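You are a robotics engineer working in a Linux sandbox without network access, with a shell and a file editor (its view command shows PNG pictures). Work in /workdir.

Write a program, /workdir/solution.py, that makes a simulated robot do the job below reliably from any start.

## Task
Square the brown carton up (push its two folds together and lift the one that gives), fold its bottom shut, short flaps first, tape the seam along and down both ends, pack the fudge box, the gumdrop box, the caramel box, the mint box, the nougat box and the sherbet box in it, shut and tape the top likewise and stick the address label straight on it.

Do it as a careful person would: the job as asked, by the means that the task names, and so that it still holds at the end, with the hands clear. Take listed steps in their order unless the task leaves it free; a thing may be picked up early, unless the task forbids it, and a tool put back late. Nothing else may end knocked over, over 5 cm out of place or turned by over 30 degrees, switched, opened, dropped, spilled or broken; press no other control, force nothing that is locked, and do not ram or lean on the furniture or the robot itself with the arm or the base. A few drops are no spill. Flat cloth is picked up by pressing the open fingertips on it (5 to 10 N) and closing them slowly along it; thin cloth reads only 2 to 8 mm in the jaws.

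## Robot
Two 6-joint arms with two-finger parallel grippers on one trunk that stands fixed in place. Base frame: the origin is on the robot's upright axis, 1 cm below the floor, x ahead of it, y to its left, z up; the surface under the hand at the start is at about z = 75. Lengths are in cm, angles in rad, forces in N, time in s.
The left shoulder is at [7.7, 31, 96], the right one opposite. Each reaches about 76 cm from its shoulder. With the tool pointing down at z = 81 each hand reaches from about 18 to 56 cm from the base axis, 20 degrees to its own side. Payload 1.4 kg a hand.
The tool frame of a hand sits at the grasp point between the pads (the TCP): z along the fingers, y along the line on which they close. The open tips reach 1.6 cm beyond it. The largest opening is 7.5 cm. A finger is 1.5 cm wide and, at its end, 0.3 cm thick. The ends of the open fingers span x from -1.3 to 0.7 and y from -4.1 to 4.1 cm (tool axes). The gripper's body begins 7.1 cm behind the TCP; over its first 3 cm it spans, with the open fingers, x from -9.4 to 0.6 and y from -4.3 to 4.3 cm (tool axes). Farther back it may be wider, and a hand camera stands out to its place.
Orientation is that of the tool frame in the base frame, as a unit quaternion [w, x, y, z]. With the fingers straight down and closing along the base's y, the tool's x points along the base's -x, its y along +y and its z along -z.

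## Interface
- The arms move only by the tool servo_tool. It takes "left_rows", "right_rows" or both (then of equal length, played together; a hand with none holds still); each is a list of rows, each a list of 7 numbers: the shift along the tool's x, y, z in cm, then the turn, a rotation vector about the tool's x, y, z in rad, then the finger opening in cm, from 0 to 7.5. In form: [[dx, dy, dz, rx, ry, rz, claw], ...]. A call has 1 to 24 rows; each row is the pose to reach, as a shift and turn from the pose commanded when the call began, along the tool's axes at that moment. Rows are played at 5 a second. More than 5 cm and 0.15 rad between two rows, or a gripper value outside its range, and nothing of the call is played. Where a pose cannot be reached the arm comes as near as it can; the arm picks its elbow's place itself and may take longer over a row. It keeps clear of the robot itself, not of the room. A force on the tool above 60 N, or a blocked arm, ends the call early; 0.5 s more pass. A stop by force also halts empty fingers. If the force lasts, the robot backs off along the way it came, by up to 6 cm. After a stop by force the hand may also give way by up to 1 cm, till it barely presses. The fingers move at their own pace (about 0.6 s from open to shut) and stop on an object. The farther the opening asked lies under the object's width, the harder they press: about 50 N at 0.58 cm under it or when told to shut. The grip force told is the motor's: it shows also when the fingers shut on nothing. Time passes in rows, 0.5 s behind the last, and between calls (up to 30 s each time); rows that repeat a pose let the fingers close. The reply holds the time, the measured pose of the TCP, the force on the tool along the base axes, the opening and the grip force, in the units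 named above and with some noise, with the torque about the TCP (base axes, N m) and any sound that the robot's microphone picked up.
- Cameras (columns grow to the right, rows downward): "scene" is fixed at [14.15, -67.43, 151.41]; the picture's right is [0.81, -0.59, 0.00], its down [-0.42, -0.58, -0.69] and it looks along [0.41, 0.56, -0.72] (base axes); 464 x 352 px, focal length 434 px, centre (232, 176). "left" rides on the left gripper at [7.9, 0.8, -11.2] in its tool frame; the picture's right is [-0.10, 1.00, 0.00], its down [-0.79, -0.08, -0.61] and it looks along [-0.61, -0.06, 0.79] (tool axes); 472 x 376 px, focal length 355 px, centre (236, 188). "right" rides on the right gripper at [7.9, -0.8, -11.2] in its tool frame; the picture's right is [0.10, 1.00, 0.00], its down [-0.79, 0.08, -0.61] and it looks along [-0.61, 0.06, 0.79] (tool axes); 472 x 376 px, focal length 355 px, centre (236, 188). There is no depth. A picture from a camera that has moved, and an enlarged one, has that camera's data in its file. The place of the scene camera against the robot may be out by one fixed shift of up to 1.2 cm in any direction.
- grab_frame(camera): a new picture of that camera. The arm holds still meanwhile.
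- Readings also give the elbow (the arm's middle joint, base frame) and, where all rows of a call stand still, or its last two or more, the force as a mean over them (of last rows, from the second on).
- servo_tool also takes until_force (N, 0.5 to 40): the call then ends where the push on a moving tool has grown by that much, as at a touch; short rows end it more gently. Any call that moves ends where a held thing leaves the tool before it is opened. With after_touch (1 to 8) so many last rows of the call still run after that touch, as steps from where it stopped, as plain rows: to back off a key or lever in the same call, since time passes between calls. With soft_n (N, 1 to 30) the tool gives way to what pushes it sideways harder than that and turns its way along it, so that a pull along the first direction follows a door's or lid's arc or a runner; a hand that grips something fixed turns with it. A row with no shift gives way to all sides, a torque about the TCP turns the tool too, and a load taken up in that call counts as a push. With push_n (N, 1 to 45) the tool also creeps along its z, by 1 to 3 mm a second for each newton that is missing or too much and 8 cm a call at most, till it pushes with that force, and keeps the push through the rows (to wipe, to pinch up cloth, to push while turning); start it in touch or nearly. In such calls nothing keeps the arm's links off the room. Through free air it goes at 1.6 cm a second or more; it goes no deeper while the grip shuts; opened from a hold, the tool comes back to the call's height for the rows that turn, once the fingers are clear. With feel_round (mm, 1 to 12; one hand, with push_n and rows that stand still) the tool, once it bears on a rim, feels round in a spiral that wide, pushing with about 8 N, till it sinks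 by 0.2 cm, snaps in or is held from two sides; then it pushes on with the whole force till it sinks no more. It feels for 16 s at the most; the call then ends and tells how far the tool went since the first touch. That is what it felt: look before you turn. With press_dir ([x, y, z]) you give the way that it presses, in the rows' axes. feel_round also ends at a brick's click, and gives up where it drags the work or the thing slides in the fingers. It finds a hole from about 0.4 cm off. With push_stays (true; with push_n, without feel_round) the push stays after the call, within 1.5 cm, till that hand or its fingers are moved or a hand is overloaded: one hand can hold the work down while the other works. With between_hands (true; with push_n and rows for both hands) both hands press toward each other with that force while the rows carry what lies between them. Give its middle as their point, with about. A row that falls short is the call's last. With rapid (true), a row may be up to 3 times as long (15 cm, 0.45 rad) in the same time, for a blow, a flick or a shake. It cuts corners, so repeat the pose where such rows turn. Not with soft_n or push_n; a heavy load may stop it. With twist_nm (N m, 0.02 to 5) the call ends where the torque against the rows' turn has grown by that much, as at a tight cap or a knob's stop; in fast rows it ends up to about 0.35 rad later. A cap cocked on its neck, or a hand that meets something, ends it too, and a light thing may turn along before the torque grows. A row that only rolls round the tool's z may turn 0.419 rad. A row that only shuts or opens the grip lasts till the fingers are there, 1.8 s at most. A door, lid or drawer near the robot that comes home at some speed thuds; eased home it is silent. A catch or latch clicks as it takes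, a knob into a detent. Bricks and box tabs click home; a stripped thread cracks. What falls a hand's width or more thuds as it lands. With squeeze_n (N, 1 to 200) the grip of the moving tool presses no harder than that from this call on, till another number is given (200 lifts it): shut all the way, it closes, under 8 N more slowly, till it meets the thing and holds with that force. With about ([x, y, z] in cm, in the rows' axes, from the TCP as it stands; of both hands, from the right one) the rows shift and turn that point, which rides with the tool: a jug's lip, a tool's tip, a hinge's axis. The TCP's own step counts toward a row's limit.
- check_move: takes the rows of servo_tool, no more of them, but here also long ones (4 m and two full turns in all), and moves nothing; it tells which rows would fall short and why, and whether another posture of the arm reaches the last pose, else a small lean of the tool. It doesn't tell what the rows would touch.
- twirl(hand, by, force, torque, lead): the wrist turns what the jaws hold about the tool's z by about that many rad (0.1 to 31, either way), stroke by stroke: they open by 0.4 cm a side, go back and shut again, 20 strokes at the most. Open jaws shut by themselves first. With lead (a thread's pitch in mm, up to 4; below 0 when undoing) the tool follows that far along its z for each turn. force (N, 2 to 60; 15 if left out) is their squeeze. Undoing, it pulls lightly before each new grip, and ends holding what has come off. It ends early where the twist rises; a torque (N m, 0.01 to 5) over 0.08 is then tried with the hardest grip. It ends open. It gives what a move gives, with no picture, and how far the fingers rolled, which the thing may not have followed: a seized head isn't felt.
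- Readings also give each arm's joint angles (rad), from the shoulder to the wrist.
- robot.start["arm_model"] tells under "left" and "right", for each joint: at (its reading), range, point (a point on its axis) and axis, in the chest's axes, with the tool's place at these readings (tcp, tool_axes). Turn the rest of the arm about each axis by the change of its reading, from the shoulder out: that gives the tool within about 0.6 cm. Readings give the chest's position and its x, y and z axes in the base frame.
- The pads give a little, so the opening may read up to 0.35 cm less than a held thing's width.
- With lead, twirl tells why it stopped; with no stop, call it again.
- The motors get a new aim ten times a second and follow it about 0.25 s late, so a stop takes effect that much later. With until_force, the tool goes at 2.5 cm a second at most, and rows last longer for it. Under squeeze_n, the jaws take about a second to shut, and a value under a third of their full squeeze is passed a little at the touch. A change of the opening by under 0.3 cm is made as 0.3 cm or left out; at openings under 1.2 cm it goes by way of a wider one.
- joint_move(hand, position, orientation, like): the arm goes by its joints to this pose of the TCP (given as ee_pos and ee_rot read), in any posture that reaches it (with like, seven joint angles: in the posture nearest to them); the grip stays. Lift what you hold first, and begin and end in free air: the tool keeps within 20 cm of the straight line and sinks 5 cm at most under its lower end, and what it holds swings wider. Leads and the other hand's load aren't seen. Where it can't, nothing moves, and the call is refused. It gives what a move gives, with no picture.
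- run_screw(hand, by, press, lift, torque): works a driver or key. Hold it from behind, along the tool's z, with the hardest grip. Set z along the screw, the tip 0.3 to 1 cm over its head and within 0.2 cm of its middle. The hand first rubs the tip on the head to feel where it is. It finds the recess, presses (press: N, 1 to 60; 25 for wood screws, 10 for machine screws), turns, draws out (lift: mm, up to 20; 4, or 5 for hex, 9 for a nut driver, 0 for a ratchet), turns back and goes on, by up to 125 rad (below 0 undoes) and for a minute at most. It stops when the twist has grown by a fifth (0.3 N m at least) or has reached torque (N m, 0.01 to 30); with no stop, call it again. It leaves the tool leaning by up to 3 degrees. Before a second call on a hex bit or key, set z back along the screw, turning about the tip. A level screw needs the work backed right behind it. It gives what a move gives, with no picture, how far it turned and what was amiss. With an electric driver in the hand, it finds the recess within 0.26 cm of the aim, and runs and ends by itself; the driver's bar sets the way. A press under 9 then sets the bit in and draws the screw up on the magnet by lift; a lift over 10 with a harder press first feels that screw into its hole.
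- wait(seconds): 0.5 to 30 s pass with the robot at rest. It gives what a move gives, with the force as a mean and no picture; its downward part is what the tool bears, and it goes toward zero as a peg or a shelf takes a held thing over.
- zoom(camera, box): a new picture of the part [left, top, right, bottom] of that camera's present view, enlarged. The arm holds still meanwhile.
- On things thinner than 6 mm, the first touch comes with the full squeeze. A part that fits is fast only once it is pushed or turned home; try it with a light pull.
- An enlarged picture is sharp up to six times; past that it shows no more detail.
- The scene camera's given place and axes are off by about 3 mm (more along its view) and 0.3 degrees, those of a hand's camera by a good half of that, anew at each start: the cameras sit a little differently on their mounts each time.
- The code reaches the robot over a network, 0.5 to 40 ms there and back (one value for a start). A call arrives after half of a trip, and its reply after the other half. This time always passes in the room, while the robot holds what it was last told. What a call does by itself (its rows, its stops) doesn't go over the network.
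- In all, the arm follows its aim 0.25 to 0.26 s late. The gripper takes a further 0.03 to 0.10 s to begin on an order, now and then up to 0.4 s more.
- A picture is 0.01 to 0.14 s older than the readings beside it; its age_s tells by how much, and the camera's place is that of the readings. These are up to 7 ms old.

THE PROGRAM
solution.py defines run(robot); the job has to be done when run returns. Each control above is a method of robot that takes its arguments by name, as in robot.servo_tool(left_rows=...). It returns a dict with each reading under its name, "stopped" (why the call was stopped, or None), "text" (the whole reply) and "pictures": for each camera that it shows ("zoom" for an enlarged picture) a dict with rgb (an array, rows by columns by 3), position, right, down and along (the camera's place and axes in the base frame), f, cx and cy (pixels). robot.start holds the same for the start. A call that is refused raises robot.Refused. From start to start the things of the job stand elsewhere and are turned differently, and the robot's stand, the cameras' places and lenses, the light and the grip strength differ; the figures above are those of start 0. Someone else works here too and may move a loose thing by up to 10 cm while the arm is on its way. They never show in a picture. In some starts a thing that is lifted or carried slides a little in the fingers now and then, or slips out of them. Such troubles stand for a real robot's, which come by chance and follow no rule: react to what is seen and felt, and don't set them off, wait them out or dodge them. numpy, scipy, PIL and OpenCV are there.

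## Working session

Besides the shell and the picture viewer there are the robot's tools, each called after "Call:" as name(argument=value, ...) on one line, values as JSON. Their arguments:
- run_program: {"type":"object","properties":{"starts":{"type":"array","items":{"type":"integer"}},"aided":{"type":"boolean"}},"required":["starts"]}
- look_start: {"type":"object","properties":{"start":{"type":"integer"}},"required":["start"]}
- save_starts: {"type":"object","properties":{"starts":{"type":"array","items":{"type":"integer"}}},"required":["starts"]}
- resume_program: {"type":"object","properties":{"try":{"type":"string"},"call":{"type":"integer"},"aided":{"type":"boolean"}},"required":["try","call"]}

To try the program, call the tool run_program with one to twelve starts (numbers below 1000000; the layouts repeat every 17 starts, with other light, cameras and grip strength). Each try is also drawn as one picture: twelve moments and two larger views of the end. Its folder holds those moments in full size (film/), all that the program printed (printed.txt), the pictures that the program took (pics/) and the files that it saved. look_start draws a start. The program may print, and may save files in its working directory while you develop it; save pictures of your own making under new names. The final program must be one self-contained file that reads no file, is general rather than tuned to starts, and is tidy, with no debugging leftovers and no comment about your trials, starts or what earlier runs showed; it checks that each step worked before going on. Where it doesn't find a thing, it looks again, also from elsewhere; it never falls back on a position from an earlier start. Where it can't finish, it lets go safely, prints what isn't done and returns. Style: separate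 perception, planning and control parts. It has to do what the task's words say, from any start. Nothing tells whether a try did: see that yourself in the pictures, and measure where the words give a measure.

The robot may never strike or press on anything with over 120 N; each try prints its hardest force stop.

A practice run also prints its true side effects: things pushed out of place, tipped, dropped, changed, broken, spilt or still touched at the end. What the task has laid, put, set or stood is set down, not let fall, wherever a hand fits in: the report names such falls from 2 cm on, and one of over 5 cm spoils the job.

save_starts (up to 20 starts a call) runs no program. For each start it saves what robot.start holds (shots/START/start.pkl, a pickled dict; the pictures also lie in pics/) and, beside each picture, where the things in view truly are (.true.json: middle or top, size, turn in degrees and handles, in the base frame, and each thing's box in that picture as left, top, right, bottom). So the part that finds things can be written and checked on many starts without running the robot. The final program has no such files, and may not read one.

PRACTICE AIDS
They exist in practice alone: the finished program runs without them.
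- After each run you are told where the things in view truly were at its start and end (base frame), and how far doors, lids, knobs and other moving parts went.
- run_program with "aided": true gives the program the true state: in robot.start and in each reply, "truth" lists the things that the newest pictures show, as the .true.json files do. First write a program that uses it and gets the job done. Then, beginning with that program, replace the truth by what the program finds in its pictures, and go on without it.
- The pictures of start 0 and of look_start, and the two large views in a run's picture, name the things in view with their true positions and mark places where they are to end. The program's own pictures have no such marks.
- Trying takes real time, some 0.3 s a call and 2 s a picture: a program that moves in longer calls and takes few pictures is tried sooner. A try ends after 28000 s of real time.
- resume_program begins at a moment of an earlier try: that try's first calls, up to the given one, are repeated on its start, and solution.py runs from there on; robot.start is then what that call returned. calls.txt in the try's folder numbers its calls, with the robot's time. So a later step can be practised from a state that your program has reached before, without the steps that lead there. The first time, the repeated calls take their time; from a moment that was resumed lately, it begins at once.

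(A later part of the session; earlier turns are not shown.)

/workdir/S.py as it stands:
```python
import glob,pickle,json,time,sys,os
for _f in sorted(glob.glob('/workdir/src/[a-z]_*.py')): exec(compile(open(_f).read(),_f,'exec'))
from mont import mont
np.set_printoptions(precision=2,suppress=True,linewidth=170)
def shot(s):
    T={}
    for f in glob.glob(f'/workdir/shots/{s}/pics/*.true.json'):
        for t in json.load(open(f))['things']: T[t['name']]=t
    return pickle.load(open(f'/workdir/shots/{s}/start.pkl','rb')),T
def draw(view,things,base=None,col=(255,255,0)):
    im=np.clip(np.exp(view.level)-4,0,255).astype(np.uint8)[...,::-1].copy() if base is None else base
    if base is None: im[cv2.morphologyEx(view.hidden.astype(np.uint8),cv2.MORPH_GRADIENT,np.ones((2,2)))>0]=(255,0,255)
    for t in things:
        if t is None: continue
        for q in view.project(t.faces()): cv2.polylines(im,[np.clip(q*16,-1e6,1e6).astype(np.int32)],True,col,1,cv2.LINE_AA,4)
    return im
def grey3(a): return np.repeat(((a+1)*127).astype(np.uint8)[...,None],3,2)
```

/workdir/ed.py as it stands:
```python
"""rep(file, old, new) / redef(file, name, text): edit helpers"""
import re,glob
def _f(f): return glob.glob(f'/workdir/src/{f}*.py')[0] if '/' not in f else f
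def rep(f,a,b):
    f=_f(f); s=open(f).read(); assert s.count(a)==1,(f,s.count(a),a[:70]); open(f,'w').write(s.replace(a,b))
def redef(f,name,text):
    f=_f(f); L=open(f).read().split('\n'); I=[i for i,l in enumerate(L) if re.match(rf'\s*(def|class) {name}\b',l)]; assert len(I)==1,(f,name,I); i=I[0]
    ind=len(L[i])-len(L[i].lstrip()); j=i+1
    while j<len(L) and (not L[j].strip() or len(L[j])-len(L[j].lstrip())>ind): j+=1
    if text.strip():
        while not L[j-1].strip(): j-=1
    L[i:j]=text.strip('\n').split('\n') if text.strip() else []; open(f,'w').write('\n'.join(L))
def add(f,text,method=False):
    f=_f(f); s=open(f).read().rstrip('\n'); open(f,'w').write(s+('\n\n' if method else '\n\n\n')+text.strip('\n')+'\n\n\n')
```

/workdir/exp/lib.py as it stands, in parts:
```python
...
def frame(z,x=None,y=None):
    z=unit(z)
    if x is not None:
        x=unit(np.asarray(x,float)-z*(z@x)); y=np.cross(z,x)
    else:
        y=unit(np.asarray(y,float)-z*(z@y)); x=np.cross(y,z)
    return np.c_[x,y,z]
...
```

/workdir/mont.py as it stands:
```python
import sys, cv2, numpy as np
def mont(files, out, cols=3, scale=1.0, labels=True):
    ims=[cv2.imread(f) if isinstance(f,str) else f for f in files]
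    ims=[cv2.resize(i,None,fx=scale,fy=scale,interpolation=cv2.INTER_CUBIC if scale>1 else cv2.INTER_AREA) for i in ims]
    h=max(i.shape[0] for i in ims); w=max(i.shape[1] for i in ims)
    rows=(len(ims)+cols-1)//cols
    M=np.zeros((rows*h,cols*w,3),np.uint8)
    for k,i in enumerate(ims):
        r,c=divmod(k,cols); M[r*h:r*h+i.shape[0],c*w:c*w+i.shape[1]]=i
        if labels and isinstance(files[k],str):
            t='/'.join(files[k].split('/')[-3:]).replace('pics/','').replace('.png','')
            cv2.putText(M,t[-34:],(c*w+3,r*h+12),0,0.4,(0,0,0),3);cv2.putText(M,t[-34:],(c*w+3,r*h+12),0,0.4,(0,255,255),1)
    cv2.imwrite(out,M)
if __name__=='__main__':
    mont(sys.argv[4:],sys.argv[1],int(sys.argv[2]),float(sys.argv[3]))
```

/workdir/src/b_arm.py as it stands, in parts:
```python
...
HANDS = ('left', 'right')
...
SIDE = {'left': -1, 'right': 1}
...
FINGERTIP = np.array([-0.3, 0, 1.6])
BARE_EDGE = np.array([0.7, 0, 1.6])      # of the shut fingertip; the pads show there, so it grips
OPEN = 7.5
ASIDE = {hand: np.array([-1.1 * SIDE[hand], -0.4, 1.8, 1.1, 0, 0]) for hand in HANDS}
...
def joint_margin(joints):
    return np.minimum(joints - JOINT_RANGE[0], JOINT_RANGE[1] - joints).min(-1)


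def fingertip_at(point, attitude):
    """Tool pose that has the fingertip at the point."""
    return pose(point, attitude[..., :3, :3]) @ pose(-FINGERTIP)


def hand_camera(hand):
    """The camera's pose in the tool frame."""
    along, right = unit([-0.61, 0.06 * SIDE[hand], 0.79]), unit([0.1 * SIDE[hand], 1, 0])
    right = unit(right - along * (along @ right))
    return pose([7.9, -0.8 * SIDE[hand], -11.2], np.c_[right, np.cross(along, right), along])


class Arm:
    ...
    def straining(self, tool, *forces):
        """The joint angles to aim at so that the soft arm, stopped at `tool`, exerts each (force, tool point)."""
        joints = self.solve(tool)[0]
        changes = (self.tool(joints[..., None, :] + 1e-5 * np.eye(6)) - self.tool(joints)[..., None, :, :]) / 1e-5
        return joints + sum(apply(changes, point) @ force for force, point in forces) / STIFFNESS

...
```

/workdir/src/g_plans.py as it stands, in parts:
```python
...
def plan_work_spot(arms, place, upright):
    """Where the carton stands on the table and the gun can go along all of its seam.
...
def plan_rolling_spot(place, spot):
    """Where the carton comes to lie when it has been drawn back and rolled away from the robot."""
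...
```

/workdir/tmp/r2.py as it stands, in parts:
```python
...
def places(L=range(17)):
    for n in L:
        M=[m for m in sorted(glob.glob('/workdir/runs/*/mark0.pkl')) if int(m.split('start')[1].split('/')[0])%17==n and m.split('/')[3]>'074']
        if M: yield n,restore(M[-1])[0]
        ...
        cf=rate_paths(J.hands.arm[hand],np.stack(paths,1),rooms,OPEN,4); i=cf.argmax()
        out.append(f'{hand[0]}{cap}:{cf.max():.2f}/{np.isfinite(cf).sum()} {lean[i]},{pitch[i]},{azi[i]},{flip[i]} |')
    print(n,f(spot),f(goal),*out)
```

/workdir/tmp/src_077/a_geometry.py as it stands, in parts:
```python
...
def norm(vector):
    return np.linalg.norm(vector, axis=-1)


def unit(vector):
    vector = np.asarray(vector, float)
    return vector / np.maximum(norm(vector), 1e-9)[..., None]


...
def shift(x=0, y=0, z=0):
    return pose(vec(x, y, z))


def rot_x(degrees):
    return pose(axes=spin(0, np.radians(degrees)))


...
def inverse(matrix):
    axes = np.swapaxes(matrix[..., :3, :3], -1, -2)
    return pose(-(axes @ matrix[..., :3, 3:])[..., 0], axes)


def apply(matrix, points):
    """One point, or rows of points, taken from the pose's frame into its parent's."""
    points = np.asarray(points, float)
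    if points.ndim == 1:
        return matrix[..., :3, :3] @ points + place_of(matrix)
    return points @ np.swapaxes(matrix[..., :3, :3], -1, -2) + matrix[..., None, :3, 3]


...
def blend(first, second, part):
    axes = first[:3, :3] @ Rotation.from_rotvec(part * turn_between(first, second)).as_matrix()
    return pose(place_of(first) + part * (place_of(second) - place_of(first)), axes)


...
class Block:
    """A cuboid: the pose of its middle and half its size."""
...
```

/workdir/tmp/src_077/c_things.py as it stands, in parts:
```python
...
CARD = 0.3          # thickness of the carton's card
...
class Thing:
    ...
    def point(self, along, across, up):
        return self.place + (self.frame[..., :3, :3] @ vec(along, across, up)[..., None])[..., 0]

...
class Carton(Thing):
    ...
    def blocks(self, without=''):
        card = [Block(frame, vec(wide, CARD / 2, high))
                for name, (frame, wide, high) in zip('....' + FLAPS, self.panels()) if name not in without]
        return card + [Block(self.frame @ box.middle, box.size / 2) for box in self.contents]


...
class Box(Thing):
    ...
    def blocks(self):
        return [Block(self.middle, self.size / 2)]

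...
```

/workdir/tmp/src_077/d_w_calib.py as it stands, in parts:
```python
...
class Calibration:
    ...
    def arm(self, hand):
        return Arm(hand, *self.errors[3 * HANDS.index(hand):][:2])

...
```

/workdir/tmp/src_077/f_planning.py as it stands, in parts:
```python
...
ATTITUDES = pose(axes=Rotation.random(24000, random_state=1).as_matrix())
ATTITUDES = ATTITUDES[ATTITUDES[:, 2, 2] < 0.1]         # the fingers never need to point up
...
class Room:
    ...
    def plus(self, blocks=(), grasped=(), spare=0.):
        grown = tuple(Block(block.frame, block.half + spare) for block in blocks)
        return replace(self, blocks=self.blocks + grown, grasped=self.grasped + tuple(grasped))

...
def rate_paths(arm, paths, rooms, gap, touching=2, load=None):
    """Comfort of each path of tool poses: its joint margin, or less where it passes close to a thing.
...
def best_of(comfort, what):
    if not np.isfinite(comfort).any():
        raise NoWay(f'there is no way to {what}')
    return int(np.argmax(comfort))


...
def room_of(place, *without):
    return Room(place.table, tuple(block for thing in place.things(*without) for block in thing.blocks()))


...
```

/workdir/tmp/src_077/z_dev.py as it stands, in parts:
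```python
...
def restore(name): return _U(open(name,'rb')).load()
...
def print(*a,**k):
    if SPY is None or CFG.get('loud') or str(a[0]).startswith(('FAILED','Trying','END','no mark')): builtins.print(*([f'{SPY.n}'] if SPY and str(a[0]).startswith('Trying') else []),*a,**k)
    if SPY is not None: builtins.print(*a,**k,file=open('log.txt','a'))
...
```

```bash
cd /workdir && export PYTHONPATH=$PYTHONPATH:. OMP_NUM_THREADS=1 OPENBLAS_NUM_THREADS=1; cat > tmp/mv.py <<'E'
from S import *
import glob,sys
for d in sys.argv[1:]:
  for run in sorted(glob.glob(f'runs/{d}*')):
    last={}; out=[]
    for f in sorted(glob.glob(run+'/look*.pkl')):
        L=restore(f); n=int(f[-8:-4])
        for k,t in L['truth'].items():
            if 'centre' in t and ('box' in k or 'gun' in k or k=='brown carton' or 'feeder' in k):
                c=np.array(t['centre'])
                if k in last and norm(c-last[k][1])>1.5 and k!='brown carton':
                    b=L['before'].boxes.get(k.split()[0]) if 'box' in k else L['before'].gun if 'gun' in k else None
                    off=None
                    if b is not None:
                        p=b.point(15.35,1.69,0) if 'gun' in k else b.place
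                        off=norm((apply(L['G'],c)-p)[:2])
                    if off is not None and off>2.5: out.append(f'{k.split()[-2]} {last[k][0]}..{n} moved {norm(c-last[k][1]):.1f} off {off:.1f}')
                last[k]=(n,c)
    print(run[5:],*out,sep=' | ')
E
python tmp/mv.py 074 076 077 078; grep -h "been moved" runs/07[4-8]*/log.txt | sort | uniq -c; for r in runs/07[4-8]*; do grep -B2 "been moved" $r/log.txt | cut -c1-100 | sed "s|^|${r:5} |"; done
```

```text
074_start0
074_start1
074_start2 | fudge 103..122 moved 3.8 off 3.7
074_start3
074_start4
074_start5 | fudge 105..120 moved 9.6 off 10.1 | nougat 120..135 moved 29.7 off 2.8 | sherbet 135..154 moved 35.9 off 4.3 | tape 448..516 moved 7.0 off 8.2
076_start13
077_start0 | nougat 139..148 moved 5.6 off 3.6
077_start10
077_start11
077_start12
077_start14 | nougat 120..129 moved 9.4 off 2.5 | sherbet 147..160 moved 4.8 off 4.0
077_start15
077_start16
077_start2
077_start6 | mint 175..206 moved 23.8 off 23.6
077_start7
077_start8
077_start9
078_start0 | nougat 139..148 moved 5.9 off 3.5
078_start1 | mint 87..102 moved 6.8 off 6.8
078_start10
078_start12 | mint 158..171 moved 8.4 off 8.4
078_start14
078_start16 | gumdrop 89..107 moved 7.3 off 7.3 | mint 107..123 moved 15.4 off 2.5
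078_start2
078_start3
078_start4 | sherbet 124..137 moved 7.2 off 7.4
078_start5
078_start6
078_start9
      2 Trying again: the mint box has been moved
      1 Trying again: the sherbet box has been moved
      5 Trying again: the tape gun has been moved
074_start1    [35] left hand out of reach, approached as far as the arm can: row 8 (row 8: joint 4 at its end (
074_start1 #0 look over the  @65 23s
074_start1 Trying again: the tape gun has been moved
074_start1    [85] left hand out of reach, approached as far as the arm can: row 1 (row 1: joint 4 at its end (
074_start1 Trying again: the gun is not to be seen
074_start1 Trying again: the tape gun has been moved
074_start1 Trying again: the tape gun has been moved
074_start1 Trying again: the gun is not to be seen
074_start1 Trying again: the tape gun has been moved
074_start1 --
074_start1 Trying again: the gun is not to be seen
074_start1 Trying again: the gun is not to be seen
074_start1 Trying again: the tape gun has been moved
078_start1    87 mint (40.5,20.0,5) [7.2 4.6 2.2] (array([ 0.1,  0.3, -0.1]), 0, [4.7, 7.3, 2.3])
078_start1    91 . take_box:5 | l tip -32.2 -7.2 4.9 lag 0.0 -0.2 -0.5 F 1 0 2 g7.5
078_start1 Trying again: the mint box has been moved
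078_start12    158 mint (60.5,10.0,38) [7.1 4.6 2.2] (array([-0. ,  0.3,  0. ]), 0, [4.5, 7.0, 2.2])
078_start12    160 . take_box:5 | l tip -37.1 25.2 5.5 lag -0.3 -0.3 -1.2 F 2 4 1 g7.5
078_start12 Trying again: the mint box has been moved
078_start4    124 sherbet (55.4,24.0,71) [7.5 5.  3.1] (array([-0. ,  0.3, -0. ]), 0, [5.0, 7.5, 3.1])
078_start4    126 . take_box:5 | l tip -43.3 14.2 5.2 lag -0.1 -0.3 -0.9 F 0 2 2 g7.5
078_start4 Trying again: the sherbet box has been movedgrep: runs/076_start13/log.txt: No such file or directory
```

```bash
cd /workdir && cp -r src tmp/src_080 && ./show agreement Sighting like_box find_box ramp && ls runs/065*/ | head -30 && grep -n "def plan_roll" -A28 runs/065*/solution.py 2>/dev/null | head -60
```

```text
# d_vision.py
def agreement(thing, sighting):
    """The share of the thing's visible outline that looks like it, and the share of it that is visible."""
    view, corners = sighting.view, thing.faces().reshape(-1, 3)
    pixels = np.clip(view.project(corners), -view.size, 2 * view.size)
    spots = np.stack(grid(*np.linspace(pixels.min(0), pixels.max(0), 40).T), -1)
    spots = spots[beyond_outline(apply(inverse(view.frame), thing.faces()), view.rays(spots)) < 0]
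    likeness = view.sample(sighting.likeness, spots) * view.shows(spots)
    return (likeness > 0).sum() / max(1, (likeness != 0).sum()), (likeness != 0).sum() / max(1, len(spots))
# d_vision.py
class Sighting:
    """What one view says about one thing.

    `likeness` gives for each pixel how much it looks like the thing: from -1, over 0 where the
    picture cannot tell, to 1.
    """

    def __init__(self, view, likeness):
        self.view = view
        self.likeness = np.where(view.hidden, np.maximum(likeness, 0), likeness).astype(np.float32)

    def attend(self, points, slack):
        """Prepare to score guesses that lie within `slack` of the points."""
        view = self.view
        self.density = view.focal / norm(points.mean(0) - place_of(view.frame))
        pixels = view.project(points)
        low = np.clip(pixels.min(0) - slack * self.density, 0, view.size - 1)
        high = np.clip(pixels.max(0) + slack * self.density, low + 1, view.size)
        step = max(1., np.sqrt(np.prod(high - low) / 1500))
        spots = np.stack(grid(np.arange(low[0], high[0], step), np.arange(low[1], high[1], step)), -1)
        spots += np.random.default_rng(0).uniform(-0.5, 0.5, spots.shape) * step
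        self.rays = view.rays(spots)
        self.gains = view.sample(cv2.GaussianBlur(self.likeness, (0, 0), step / 4), spots) * (step / self.density) ** 2
        slopes = [cv2.Sobel(view.level, cv2.CV_32F, *order, scale=1 / 8) for order in ((1, 0), (0, 1))]
        reach = max(1, int(0.2 * self.density))
        self.edges = np.stack([cv2.GaussianBlur(
            cv2.dilate(ramp(np.abs(slopes[0] * np.float32(cos(angle)) + slopes[1] * np.float32(sin(angle))).max(-1),
                            0.015, 0.06) * ~view.hidden, np.ones((2 * reach + 1,) * 2)), (0, 0), reach)
            for angle in range(0, 180, 30)]) - 0.3 * ~view.hidden

    def score(self, faces):
        """For each guess: the area of likeness that it covers, and the length of edges that it explains."""
        seen = apply(inverse(self.view.frame), faces)
        area = (beyond_outline(seen, self.rays) < 0) @ self.gains
        starts = seen.reshape(len(seen), -1, 1, 3)
        runs = np.roll(seen, -1, -2).reshape(starts.shape) - starts
        points = starts + runs * np.linspace(0.1, 0.9, 5)[:, None]
        pixels = self.view.pixels(points)
        ways = pixels[:, :, 3:4] - pixels[:, :, 2:3]
        bins = np.rint(np.arctan2(ways[..., 0], -ways[..., 1]) * 6 / np.pi).astype(int) % 6
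        index = np.clip(np.rint(pixels), 0, self.view.size - 1).astype(int)
        shown = self.view.shows(pixels) & ~covered(seen, points.reshape(len(seen), -1, 3)).reshape(pixels.shape[:-1])
        length = (self.edges[bins, index[..., 1], index[..., 0]] * shown * norm(ways)).sum((1, 2)) / self.density
        return area + 0.3 * length

    def contour(self, near=None, most=250):
        """Rays along the border of what looks like the thing, where nothing hides it."""
        inside = (self.likeness > 0).astype(np.uint8)
        inside = cv2.morphologyEx(inside, cv2.MORPH_OPEN, np.ones((3, 3)))
        border = (inside > cv2.erode(inside, np.ones((3, 3)))) & (cv2.erode(self.likeness, np.ones((5, 5))) < -0.4)
        pixels = np.argwhere(border & ~self.view.hidden)[:, ::-1]
        smooth = cv2.GaussianBlur(self.likeness, (0, 0), 1.)
        slope = np.stack([self.view.sample(cv2.Sobel(smooth, cv2.CV_32F, *order, scale=1 / 8), pixels)
                          for order in ((1, 0), (0, 1))], -1)
        depth = np.clip(self.view.sample(smooth, pixels) / (norm(slope) + 1e-6), -2, 2)
        rays = self.view.rays(pixels - depth[:, None] * unit(slope))
        if near is not None:
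            faces, slack = near
            seen = apply(inverse(self.view.frame), faces)
            rays = rays[np.abs(beyond_outline(seen, rays)) * norm(seen).mean() < slack]
        return rays[::len(rays) // most + 1]
# e_find.py
def like_box(view, name, place):
    """Likeness to the box's two colours or, less so, to its white; the print on it is filled in."""
    _, hue, band_hue = BOXES[name]
    table_light = np.percentile(view.sample(view.light, view.project(place + ring(7.5, 0, 24))), 60)
    white = ramp(view.light - table_light, 0.03, 0.13) * (norm(view.tint) < 0.25)
    likeness = np.maximum.reduce([like_hue(view, hue), like_hue(view, band_hue), 0.7 * white])
    size = int(0.5 * view.focal / norm(place_of(view.frame) - place)) * 2 + 1
    return 2 * cv2.morphologyEx(likeness, cv2.MORPH_CLOSE, cv2.getStructuringElement(cv2.MORPH_ELLIPSE, (size, size))) - 1
# e_find.py
def find_box(name, expected, reach, views, others):
    """The named box within reach of where it is expected, but not on one of the other things."""
    shape, hue, _ = BOXES[name]
    guesses = around(expected, reach, 1, [0])
    free = np.all([block.distance(guesses.place + UP) > 1.2 for thing in others for block in thing.blocks()], 0)
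    if not free.any():
        return None
    guesses = replace(guesses, x=guesses.x[free], y=guesses.y[free], yaw=expected.yaw)
    seed, contrast = best_contrast(guesses, views, [like_hue(view, hue) for view in views],
                                   np.vstack([ring(1.3, 2), ring(2.6, 1.5)]), ring(6.5, 2, 16))
    if contrast < 0.1:
        return None
    best, best_score = None, 0
    for order in ((0, 1, 2), (0, 2, 1), (1, 2, 0)):
        box, score = fit_seed(replace(seed, scale=1., shape=tuple(shape[index] for index in order)),
                              dict(x=1.2, y=1.2, yaw=50, scale=0.05), views,
                              lambda view: like_box(view, name, seed.place))
        if score > 1.1 * best_score:
            best, best_score = box, score
    return best
# d_vision.py
def ramp(value, low, high):
    return np.clip((value - low) / (high - low), 0, 1)
calls.txt
dbg0381.png
dbg0383.png
dbg0385.png
dbg0387.png
dbg0389.png
dbg0391.png
dbg0393.png
dbg0395.png
dbg0397.png
dbg0399.png
dbg0401.png
film
film.png
look0406.pkl
look0423.pkl
mark14.json
mark14.pkl
mark15.json
mark15.pkl
pics
printed.txt
solution.py
1296:def plan_roll(arm, hand, carton, goal, room):
1297-    """Poses of the fingertip on this hand's end wall; the first and last are clear of it.
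1298-
1299-    It is so far to the near side that the carton's own weight turns it about the two fingertips.
1300-    """
1301-    motions = rolling(carton, goal)
1302-    frames, rooms = [], []
1303-    for motion, out in [(motions[0], 3), *((motion, 0) for motion in motions), (motions[-1], 3)]:
1304-        moved = motion @ carton.frame
1305-        frames.append(pose(apply(moved, [SIDE[hand] * (carton.end + out), -5, 14])) @ rot_z(bearing(moved[:3, 0])))
1306-        rooms.append(room.plus(Block(motion @ block.frame, block.half) for block in carton.blocks()))
1307-    return plan_touch(arm, frames, rooms, -SIDE[hand] * ROLLING_SQUEEZE * X, slippery=True)
1308-
1309-
1310-def box_grasps(box, along, pitch, flip, roll=0, skew=0):
1311-    """Tool poses in the box's frame, as low as the table lets the fingertips go."""
1312-    low = 0.6 + 1.6 * cos(pitch) + 1.1 * np.abs(sin(pitch)) + 4 * np.abs(sin(roll))
1313-    return shift(along, 0, np.maximum(low, box.size[2] - 1)) @ rot_z(flip + skew) @ rot_x(roll) @ rot_y(180 + pitch)
1314-
1315-
1316-def box_load(box, in_tool):
1317-    """Balls that cover a box whose frame has this pose in the tool's."""
1318-    radius = box.size[2] / 2
1319-    return np.c_[apply(in_tool, rectangle(*np.abs(box.size[:2] - 2 * radius)) + radius * UP), np.full(4, radius + 0.3)]
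1320-
1321-
1322-def plan_transfer(arms, box, goals, merits, room, goal_room, release, height):
1323-    """The hand, the goal frame, and the poses at which to take the box and to set it down there."""
1324-    along, pitch, flip = grid(np.linspace(-1, 1, 5) * (box.size[0] / 2 - 1.5), np.arange(-80, 81, 10), [0, 180])
```

```bash
cd /workdir && grep -n "^def rolling" -A9 runs/065*/solution.py; grep -n "^def plan_touch" -A16 runs/065*/solution.py; grep -n "def roll_over" -A22 runs/065*/solution.py; cut -c1-200 runs/065*/printed.txt | head -40; grep -l "^#8" runs/07*/log.txt
```

```text
1286:def rolling(carton, goal):
1287-    """Motions that tilt a standing carton onto its far edge, draw it back, and lay it over that edge at the goal."""
1288-    first, last = carton.frame @ shift(y=carton.width / 2 + CARD), goal.frame @ shift(y=-carton.top / 2)
1289-    stages = [(0, 0, 0), (10, 0, 0), (10, 1, 0), *((tilt, 1, -0.9) for tilt in (28, 44, 60, 75, 90))]
1290-    return [blend(first, last, part) @ shift(z=lift) @ rot_x(-tilt) @ inverse(first) for tilt, part, lift in stages]
1291-
1292-
1293-ROLLING_SQUEEZE = 14
1294-
1295-
1104:def plan_touch(arm, frames, rooms, force, slippery=False):
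1105-    """Poses in which a shut fingertip, unturned, can exert the force at the origin of each of the upright frames.
1106-
1107-    A slippery touch avoids the tip's edge on the camera's side, where the pads lie bare.
1108-    """
1109-    sides, _, facing = (unit(force) @ ATTITUDES[:, :3, :3]).T
1110-    usable = (facing > 0.4) & (sides < (0.05 if slippery else 1))
1111-    paths = np.array(frames) @ fingertip_at(np.zeros(3), ATTITUDES[usable])[:, None]
1112-    comfort = rate_paths(arm, paths, rooms, 0, 4)
1113-    alive = np.isfinite(comfort)
1114-    strain = joint_margin(arm.straining(paths[alive], (frames[0][:3, :3] @ force, FINGERTIP))).min(1) + 0.05
1115-    comfort[alive] = np.where(strain > 0, np.minimum(comfort[alive], strain), -np.inf)
1116-    return paths[best_of(comfort + 0.4 * facing[usable], 'put a fingertip there')]
1117-
1118-
1119-# =============================================================================================
1120-# Planning: where to work, and how to take hold of each thing
   [array([-0.41, -0.47,  0.79]), array([-0.17,  0.86,  0.48])]
0  T(42.1,-6.3,-44) t0 c89 b 13.8 13.1 z13.6 inK [-12.7   5.   -0.2] [12.4  5.1  0.6]
1  T(42.0,-6.3,-44) t0 c89 b 14.2 13.2 z13.7 inK [-12.2   4.5  -0.5] [11.8  5.2  0.5]
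2  T(43.6,-4.5,-43) t7 c89 b 15.5 15.9 z15.2 inK [-12.3   4.5  -0.5] [11.8  5.1  0.5]
3  T(32.3,-13.0,-35) t9 c89  15.9 15.5 z15.0 inK [-12.2   4.6  -0.4] [12.   5.1  0.6]
4  T(35.0,-9.9,-33) t26 c89  18.5 17.6 z16.1 inK [-12.2   4.4  -0.4] [11.9  4.9  0.6]
5  T(37.8,-6.2,-33) t42 c89  19.4 18.5 z15.9 inK [-12.2   4.3  -0.5] [11.8  4.7  0.5]
6  T(40.2,-2.5,-34) t63 c89  17.9 17.8 z13.8 inK [-12.3   4.2  -0.7] [11.7  4.6  0.4]
7  T(42.0,0.5,-35) t77 c89 b 16.1 15.9 z11.7 inK [-12.3   4.2  -0.8] [11.7  4.6  0.3]
8  T(43.9,2.8,-34) t90 c89 b 13.0 13.4 z8.9 inK [-12.3   4.1  -0.9] [11.6  4.5  0.1]
9  T(44.0,2.9,-34) t90 c89 b 12.9 12.8 z8.8 inK [-12.6   4.1  -0.5] [12.4  4.  -0.1]
10  T(44.0,2.9,-34) t90 c89 b 12.9 12.9 z8.8 inK [-15.1   4.1  -0.6] [14.6  4.  -0.3]
  406 see(41.6,-0.5,-34) c91  | T(44.0,2.9,-34) t90 c89 
#14 lay it on its  @406 2s
  423 see(40.7,5.2,-29) c90 F2 | T(40.6,4.9,-30) t0 c89 
#15 stand it on it @423 1s
runs/074_start3/log.txt
runs/077_start6/log.txt
```

```bash
cd /workdir && for r in 074_start3 077_start6; do sed -n '/^#7/,/^#9/p' runs/$r/log.txt | cut -c1-200; done; grep -l "^#7" runs/07*/log.txt;  grep -n "^def plan_touch" -A10 runs/077_start6/solution.py | tail -6; grep "^ROLLING" runs/077_start6/solution.py runs/074_start3/solution.py
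```

```text
#7 tape the botto @366 3s
  379 see(49.8,0.4,-64) c92  | T(53.6,2.2,-63) t90 c88 bt4
#8 lay the carton @379 2s
  395 see(40.9,3.9,-32) c91 F2 | T(40.8,3.5,-32) t0 c88 bt4
#9 stand it on it @395 1s
#7 tape the botto @543 6s
   547 . roll_over:12 | l tip -12.2 -5.1 14.8 lag 4.4 -0.0 6.6 F -15 1 1 g0.0 | r tip 11.9 -5.1 12.9 lag -6.4 0.6 1.5 F 9 -1 -1 g0.0
   551 . roll_over:13 | l tip -12.8 11.1 14.2 lag 3.4 -1.4 4.1 F -16 1 1 g0.0 | r tip 9.4 2.2 13.0 lag -9.2 1.3 -0.5 F 11 -8 -2 g0.0
   552 . roll_over:15 | l tip -15.2 4.8 12.8 lag -0.2 -0.2 0.2 F 3 3 -1 g0.0 | r tip 15.2 4.6 13.3 lag 0.2 -0.1 -0.4 F -2 -3 0 g0.0
  557 see(57.6,5.6,-55) c89  | T(57.0,5.4,-55) t0 c89 
#8 lay the carton @557 1s
   561 . tip_upright:11 | l tip 1.0 -4.7 20.6 lag 0.2 0.4 1.3 F -1 -1 -2 g6.0
   562 . tip_upright:13 | l tip 1.2 -5.1 20.4 lag 0.0 -0.2 -0.2 F 1 1 0 g2.0
   566 . tip_upright:15 | l tip -14.1 -2.2 16.1 lag -0.0 0.1 -0.6 F -1 -2 1 g0.0
   568 . unpinch:3 | l tip 1.0 8.6 19.3 lag 0.2 0.1 1.0 F -2 -1 -2 g4.5
  573 see(60.8,10.5,-76) c89 N4 F24 | T(60.2,10.5,-77) t0 c89 
   577 . tip_upright:11 | l tip 1.1 -4.9 20.3 lag 0.1 0.6 1.5 F 1 -1 -2 g6.0
   578 . tip_upright:13 | l tip 1.1 -5.3 19.8 lag 0.1 -0.0 0.3 F 3 3 -1 g2.0
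   582 . tip_upright:15 | l tip -8.3 -11.5 16.1 lag -0.1 0.0 -0.7 F -0 -1 1 g0.0
   584 . unpinch:3 | l tip 1.0 8.5 19.4 lag 0.3 0.2 0.9 F -2 -0 -2 g4.5
  589 see(63.7,10.1,-94) c89 N6 F48 | T(63.2,9.8,-93) t0 c89 
   593 . tip_upright:11 | l tip 1.2 -4.8 20.5 lag -0.0 0.5 1.3 F 0 -1 -2 g6.0
   594 . tip_upright:13 | l tip 1.2 -5.5 19.4 lag 0.0 0.2 0.7 F 2 1 -0 g2.0
   598 . tip_upright:15 | l tip -4.7 -16.4 16.1 lag -0.1 0.1 -0.6 F 0 -1 0 g0.0
   600 . unpinch:3 | l tip 1.0 8.6 19.3 lag 0.3 0.1 0.9 F -0 -1 -1 g4.5
  605 see(67.0,8.7,-95) c89 N2 F54 | T(66.1,8.7,-95) t0 c89 
FAILED stand it on its bottom 605 Trouble('it did not work in several tries') until:1987 < shape:1992 < stand_on_bottom:2373 < run:2839
   606 end T(66.1,8.7,-95) t0 c89 
runs/074_start3/log.txt
runs/077_start6/log.txt
1184-    edge, back, facing = (unit(force) @ ATTITUDES[:, :3, :3]).T
1185-    bare = slippery * np.maximum(edge, 0)
1186-    usable = (facing > 0.4) & (bare < 0.05 + 0.4 * np.abs(back))
1187-    paths = np.array(frames) @ fingertip_at(np.zeros(3), ATTITUDES[usable])[:, None]
1188-    comfort = rate_paths(arm, paths, rooms, 0, 4)
1189-    alive = np.isfinite(comfort)
runs/077_start6/solution.py:ROLLING_SQUEEZE = 14
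runs/074_start3/solution.py:ROLLING_SQUEEZE = 14
```

```bash
cd /workdir && export PYTHONPATH=$PYTHONPATH:. OMP_NUM_THREADS=1 OPENBLAS_NUM_THREADS=1; cat > tmp/e1.py <<'E'
from ed import *
rep('b_',"BARE_EDGE = np.array([0.7, 0, 1.6])      # of the shut fingertip; the pads show there, so it grips\n","")
rep('b_','''def hand_camera(hand):''','''def tip_grip(attitude, way):
    """Above 0 if a fingertip that presses this way touches with its rubber end; elsewhere it is smooth."""
    edge, side, end = np.moveaxis(unit(way) @ attitude[..., :3, :3], -1, 0)
    return np.where(end > 0, 1 - np.hypot(edge / 0.64, side / 0.9), -1)


def tip_glide(attitude, way):
    """Above 0 if it touches with its smooth edge on the camera's side."""
    edge, side, end = np.moveaxis(unit(way) @ attitude[..., :3, :3], -1, 0)
    return np.minimum.reduce([edge - 0.78, 0.25 - np.abs(side), end - 0.3])


def hand_camera(hand):''')
redef('f_','plan_touch','''def rate_touches(arm, frames, rooms, force, attitudes):
    """Paths in which a shut fingertip rides with the frames, at their origin; and the comfort of exerting the force along each."""
    paths = np.array(frames) @ fingertip_at(np.zeros(3), attitudes)[:, None]
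    comfort = rate_paths(arm, paths, rooms, 0, 4)
    alive = np.isfinite(comfort)
    strain = joint_margin(arm.straining(paths[alive], (frames[0][:3, :3] @ force, FINGERTIP))).min(1) + 0.05
    comfort[alive] = np.where(strain > 0, np.minimum(comfort[alive], strain), -np.inf)
    return paths, comfort


def plan_touch(arm, frames, rooms, force, quality=tip_grip, least=0.):
    """The best of these paths among the attitudes whose touch has at least this quality."""
    worth = quality(ATTITUDES, force)
    paths, comfort = rate_touches(arm, frames, rooms, force, ATTITUDES[worth > least])
    return paths[best_of(comfort + np.clip(worth, -0.1, 0.12)[worth > least] + 0.1 * worth[worth > least], 'put a fingertip there')]
''')
E
python tmp/e1.py; cat > tmp/r4.py <<'E'
from tmp.r2 import *
import time
for n,J in places([0,2,6,9,11,14,16]):
    P=J.place; spot=plan_work_spot(J.hands.arm,P,False); c=replace(spot,N=90,F=90,L=90,R=90); goal=plan_rolling_spot(P,spot); P.boxes={}
    room=room_of(P,P.carton,P.gun); out=[]
    first, last = c.frame @ shift(y=c.width / 2 + CARD), goal.frame @ shift(y=-c.top / 2)
    stages = [(0, 0, 3),(0,0,0), (10, 0, 0), (10, 1, 0), *((tilt, 1, 0) for tilt in (28, 44, 60, 75, 90)),(90,1,3)]
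    print(n,f(spot),f(goal))
    for acr,up in ((-5,14),(-1,14),(-2,16.5)):
      out=[]
      for hand in HANDS:
        s=SIDE[hand]; F=-7*s*X; w=tip_grip(ATTITUDES,F); A=ATTITUDES[w>0.04]
        for cap in (0,30,45,60,90):
            fr=[];rooms=[]
            for tilt,part,o in stages:
                m=blend(first,last,part)@rot_x(-tilt)@inverse(first)
                fr.append(m@c.frame@shift(s*(c.end+o),acr,up)@rot_x(max(0,tilt-cap)))
                rooms.append(room.plus(Block(m@b.frame,b.half) for b in c.blocks()))
            p,cf=rate_touches(J.hands.arm[hand],fr,rooms,F,A)
            out.append(f'{hand[0]}{cap}:{cf.max():.2f}/{np.isfinite(cf).sum()}')
      print('   ',acr,up,*out)
E
time python tmp/r4.py
```

```text
0 (45,-16,-48) (49,-8,-65)
    -5 14 l0:0.35/405 l30:0.35/283 l45:0.35/216 l60:0.35/146 l90:0.25/54 r0:0.09/5 r30:0.09/2 r45:-inf/0 r60:-inf/0 r90:-inf/0
    -1 14 l0:0.35/546 l30:0.35/434 l45:0.35/341 l60:0.35/260 l90:0.35/126 r0:0.10/5 r30:0.10/3 r45:0.08/1 r60:-inf/0 r90:-inf/0
    -2 16.5 l0:0.35/628 l30:0.35/528 l45:0.35/438 l60:0.35/345 l90:0.35/191 r0:0.10/3 r30:0.08/2 r45:-inf/0 r60:-inf/0 r90:-inf/0
2 (40,-6,-42) (49,0,-60)
    -5 14 l0:0.30/177 l30:0.30/124 l45:0.27/86 l60:0.23/50 l90:0.11/7 r0:0.14/15 r30:0.12/3 r45:-inf/0 r60:-inf/0 r90:-inf/0
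    -1 14 l0:0.32/267 l30:0.32/195 l45:0.32/137 l60:0.32/86 l90:0.22/20 r0:0.13/6 r30:0.08/5 r45:0.05/1 r60:-inf/0 r90:-inf/0
    -2 16.5 l0:0.35/354 l30:0.35/269 l45:0.35/217 l60:0.35/162 l90:0.30/59 r0:0.13/10 r30:0.12/3 r45:-inf/0 r60:-inf/0 r90:-inf/0
6 (42,-6,-40) (49,0,-60)
    -5 14 l0:0.30/180 l30:0.30/124 l45:0.28/84 l60:0.23/50 l90:0.06/4 r0:0.14/12 r30:0.12/5 r45:0.05/1 r60:-inf/0 r90:-inf/0
    -1 14 l0:0.33/266 l30:0.33/188 l45:0.33/138 l60:0.33/85 l90:0.17/18 r0:0.14/16 r30:0.12/8 r45:0.08/2 r60:-inf/0 r90:-inf/0
    -2 16.5 l0:0.35/352 l30:0.35/261 l45:0.35/201 l60:0.35/143 l90:0.30/43 r0:0.14/12 r30:0.12/3 r45:-inf/0 r60:-inf/0 r90:-inf/0
9 (45,-11,-42) (49,-4,-60)
    -5 14 l0:0.35/282 l30:0.35/202 l45:0.33/150 l60:0.33/93 l90:0.25/27 r0:0.10/6 r30:0.08/3 r45:-inf/0 r60:-inf/0 r90:-inf/0
    -1 14 l0:0.35/392 l30:0.35/312 l45:0.35/250 l60:0.33/175 l90:0.30/73 r0:0.11/10 r30:0.10/5 r45:0.05/2 r60:-inf/0 r90:-inf/0
    -2 16.5 l0:0.35/498 l30:0.35/392 l45:0.35/320 l60:0.35/239 l90:0.34/120 r0:0.10/5 r30:0.08/1 r45:-inf/0 r60:-inf/0 r90:-inf/0
11 (41,-6,-42) (49,0,-70)
    -5 14 l0:0.30/139 l30:0.30/82 l45:0.30/45 l60:0.17/23 l90:-inf/0 r0:0.14/19 r30:0.12/13 r45:0.11/3 r60:-inf/0 r90:-inf/0
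    -1 14 l0:0.32/216 l30:0.33/138 l45:0.33/88 l60:0.27/57 l90:0.05/4 r0:0.19/21 r30:0.19/17 r45:0.10/4 r60:-inf/0 r90:-inf/0
    -2 16.5 l0:0.33/290 l30:0.33/205 l45:0.33/155 l60:0.32/112 l90:0.22/28 r0:0.17/18 r30:0.17/12 r45:0.10/3 r60:-inf/0 r90:-inf/0
14 (45,-11,-43) (49,-4,-60)
    -5 14 l0:0.35/336 l30:0.35/246 l45:0.35/188 l60:0.35/115 l90:0.31/38 r0:0.10/6 r30:0.08/1 r45:-inf/0 r60:-inf/0 r90:-inf/0
    -1 14 l0:0.35/477 l30:0.35/379 l45:0.35/293 l60:0.35/211 l90:0.31/98 r0:0.11/8 r30:0.11/5 r45:0.08/1 r60:-inf/0 r90:-inf/0
    -2 16.5 l0:0.35/599 l30:0.35/472 l45:0.35/381 l60:0.35/298 l90:0.35/157 r0:0.10/4 r30:0.08/1 r45:-inf/0 r60:-inf/0 r90:-inf/0
16 (43,-6,-38) (49,0,-55)
    -5 14 l0:0.33/215 l30:0.33/150 l45:0.32/110 l60:0.27/64 l90:0.17/13 r0:0.13/10 r30:0.08/2 r45:-inf/0 r60:-inf/0 r90:-inf/0
    -1 14 l0:0.35/325 l30:0.35/238 l45:0.33/182 l60:0.33/112 l90:0.28/34 r0:0.14/13 r30:0.12/3 r45:-inf/0 r60:-inf/0 r90:-inf/0
    -2 16.5 l0:0.35/410 l30:0.35/323 l45:0.35/254 l60:0.35/181 l90:0.35/73 r0:0.13/11 r30:0.10/3 r45:-inf/0 r60:-inf/0 r90:-inf/0
real	0m7.128s
user	0m6.866s
sys	0m0.256s
```

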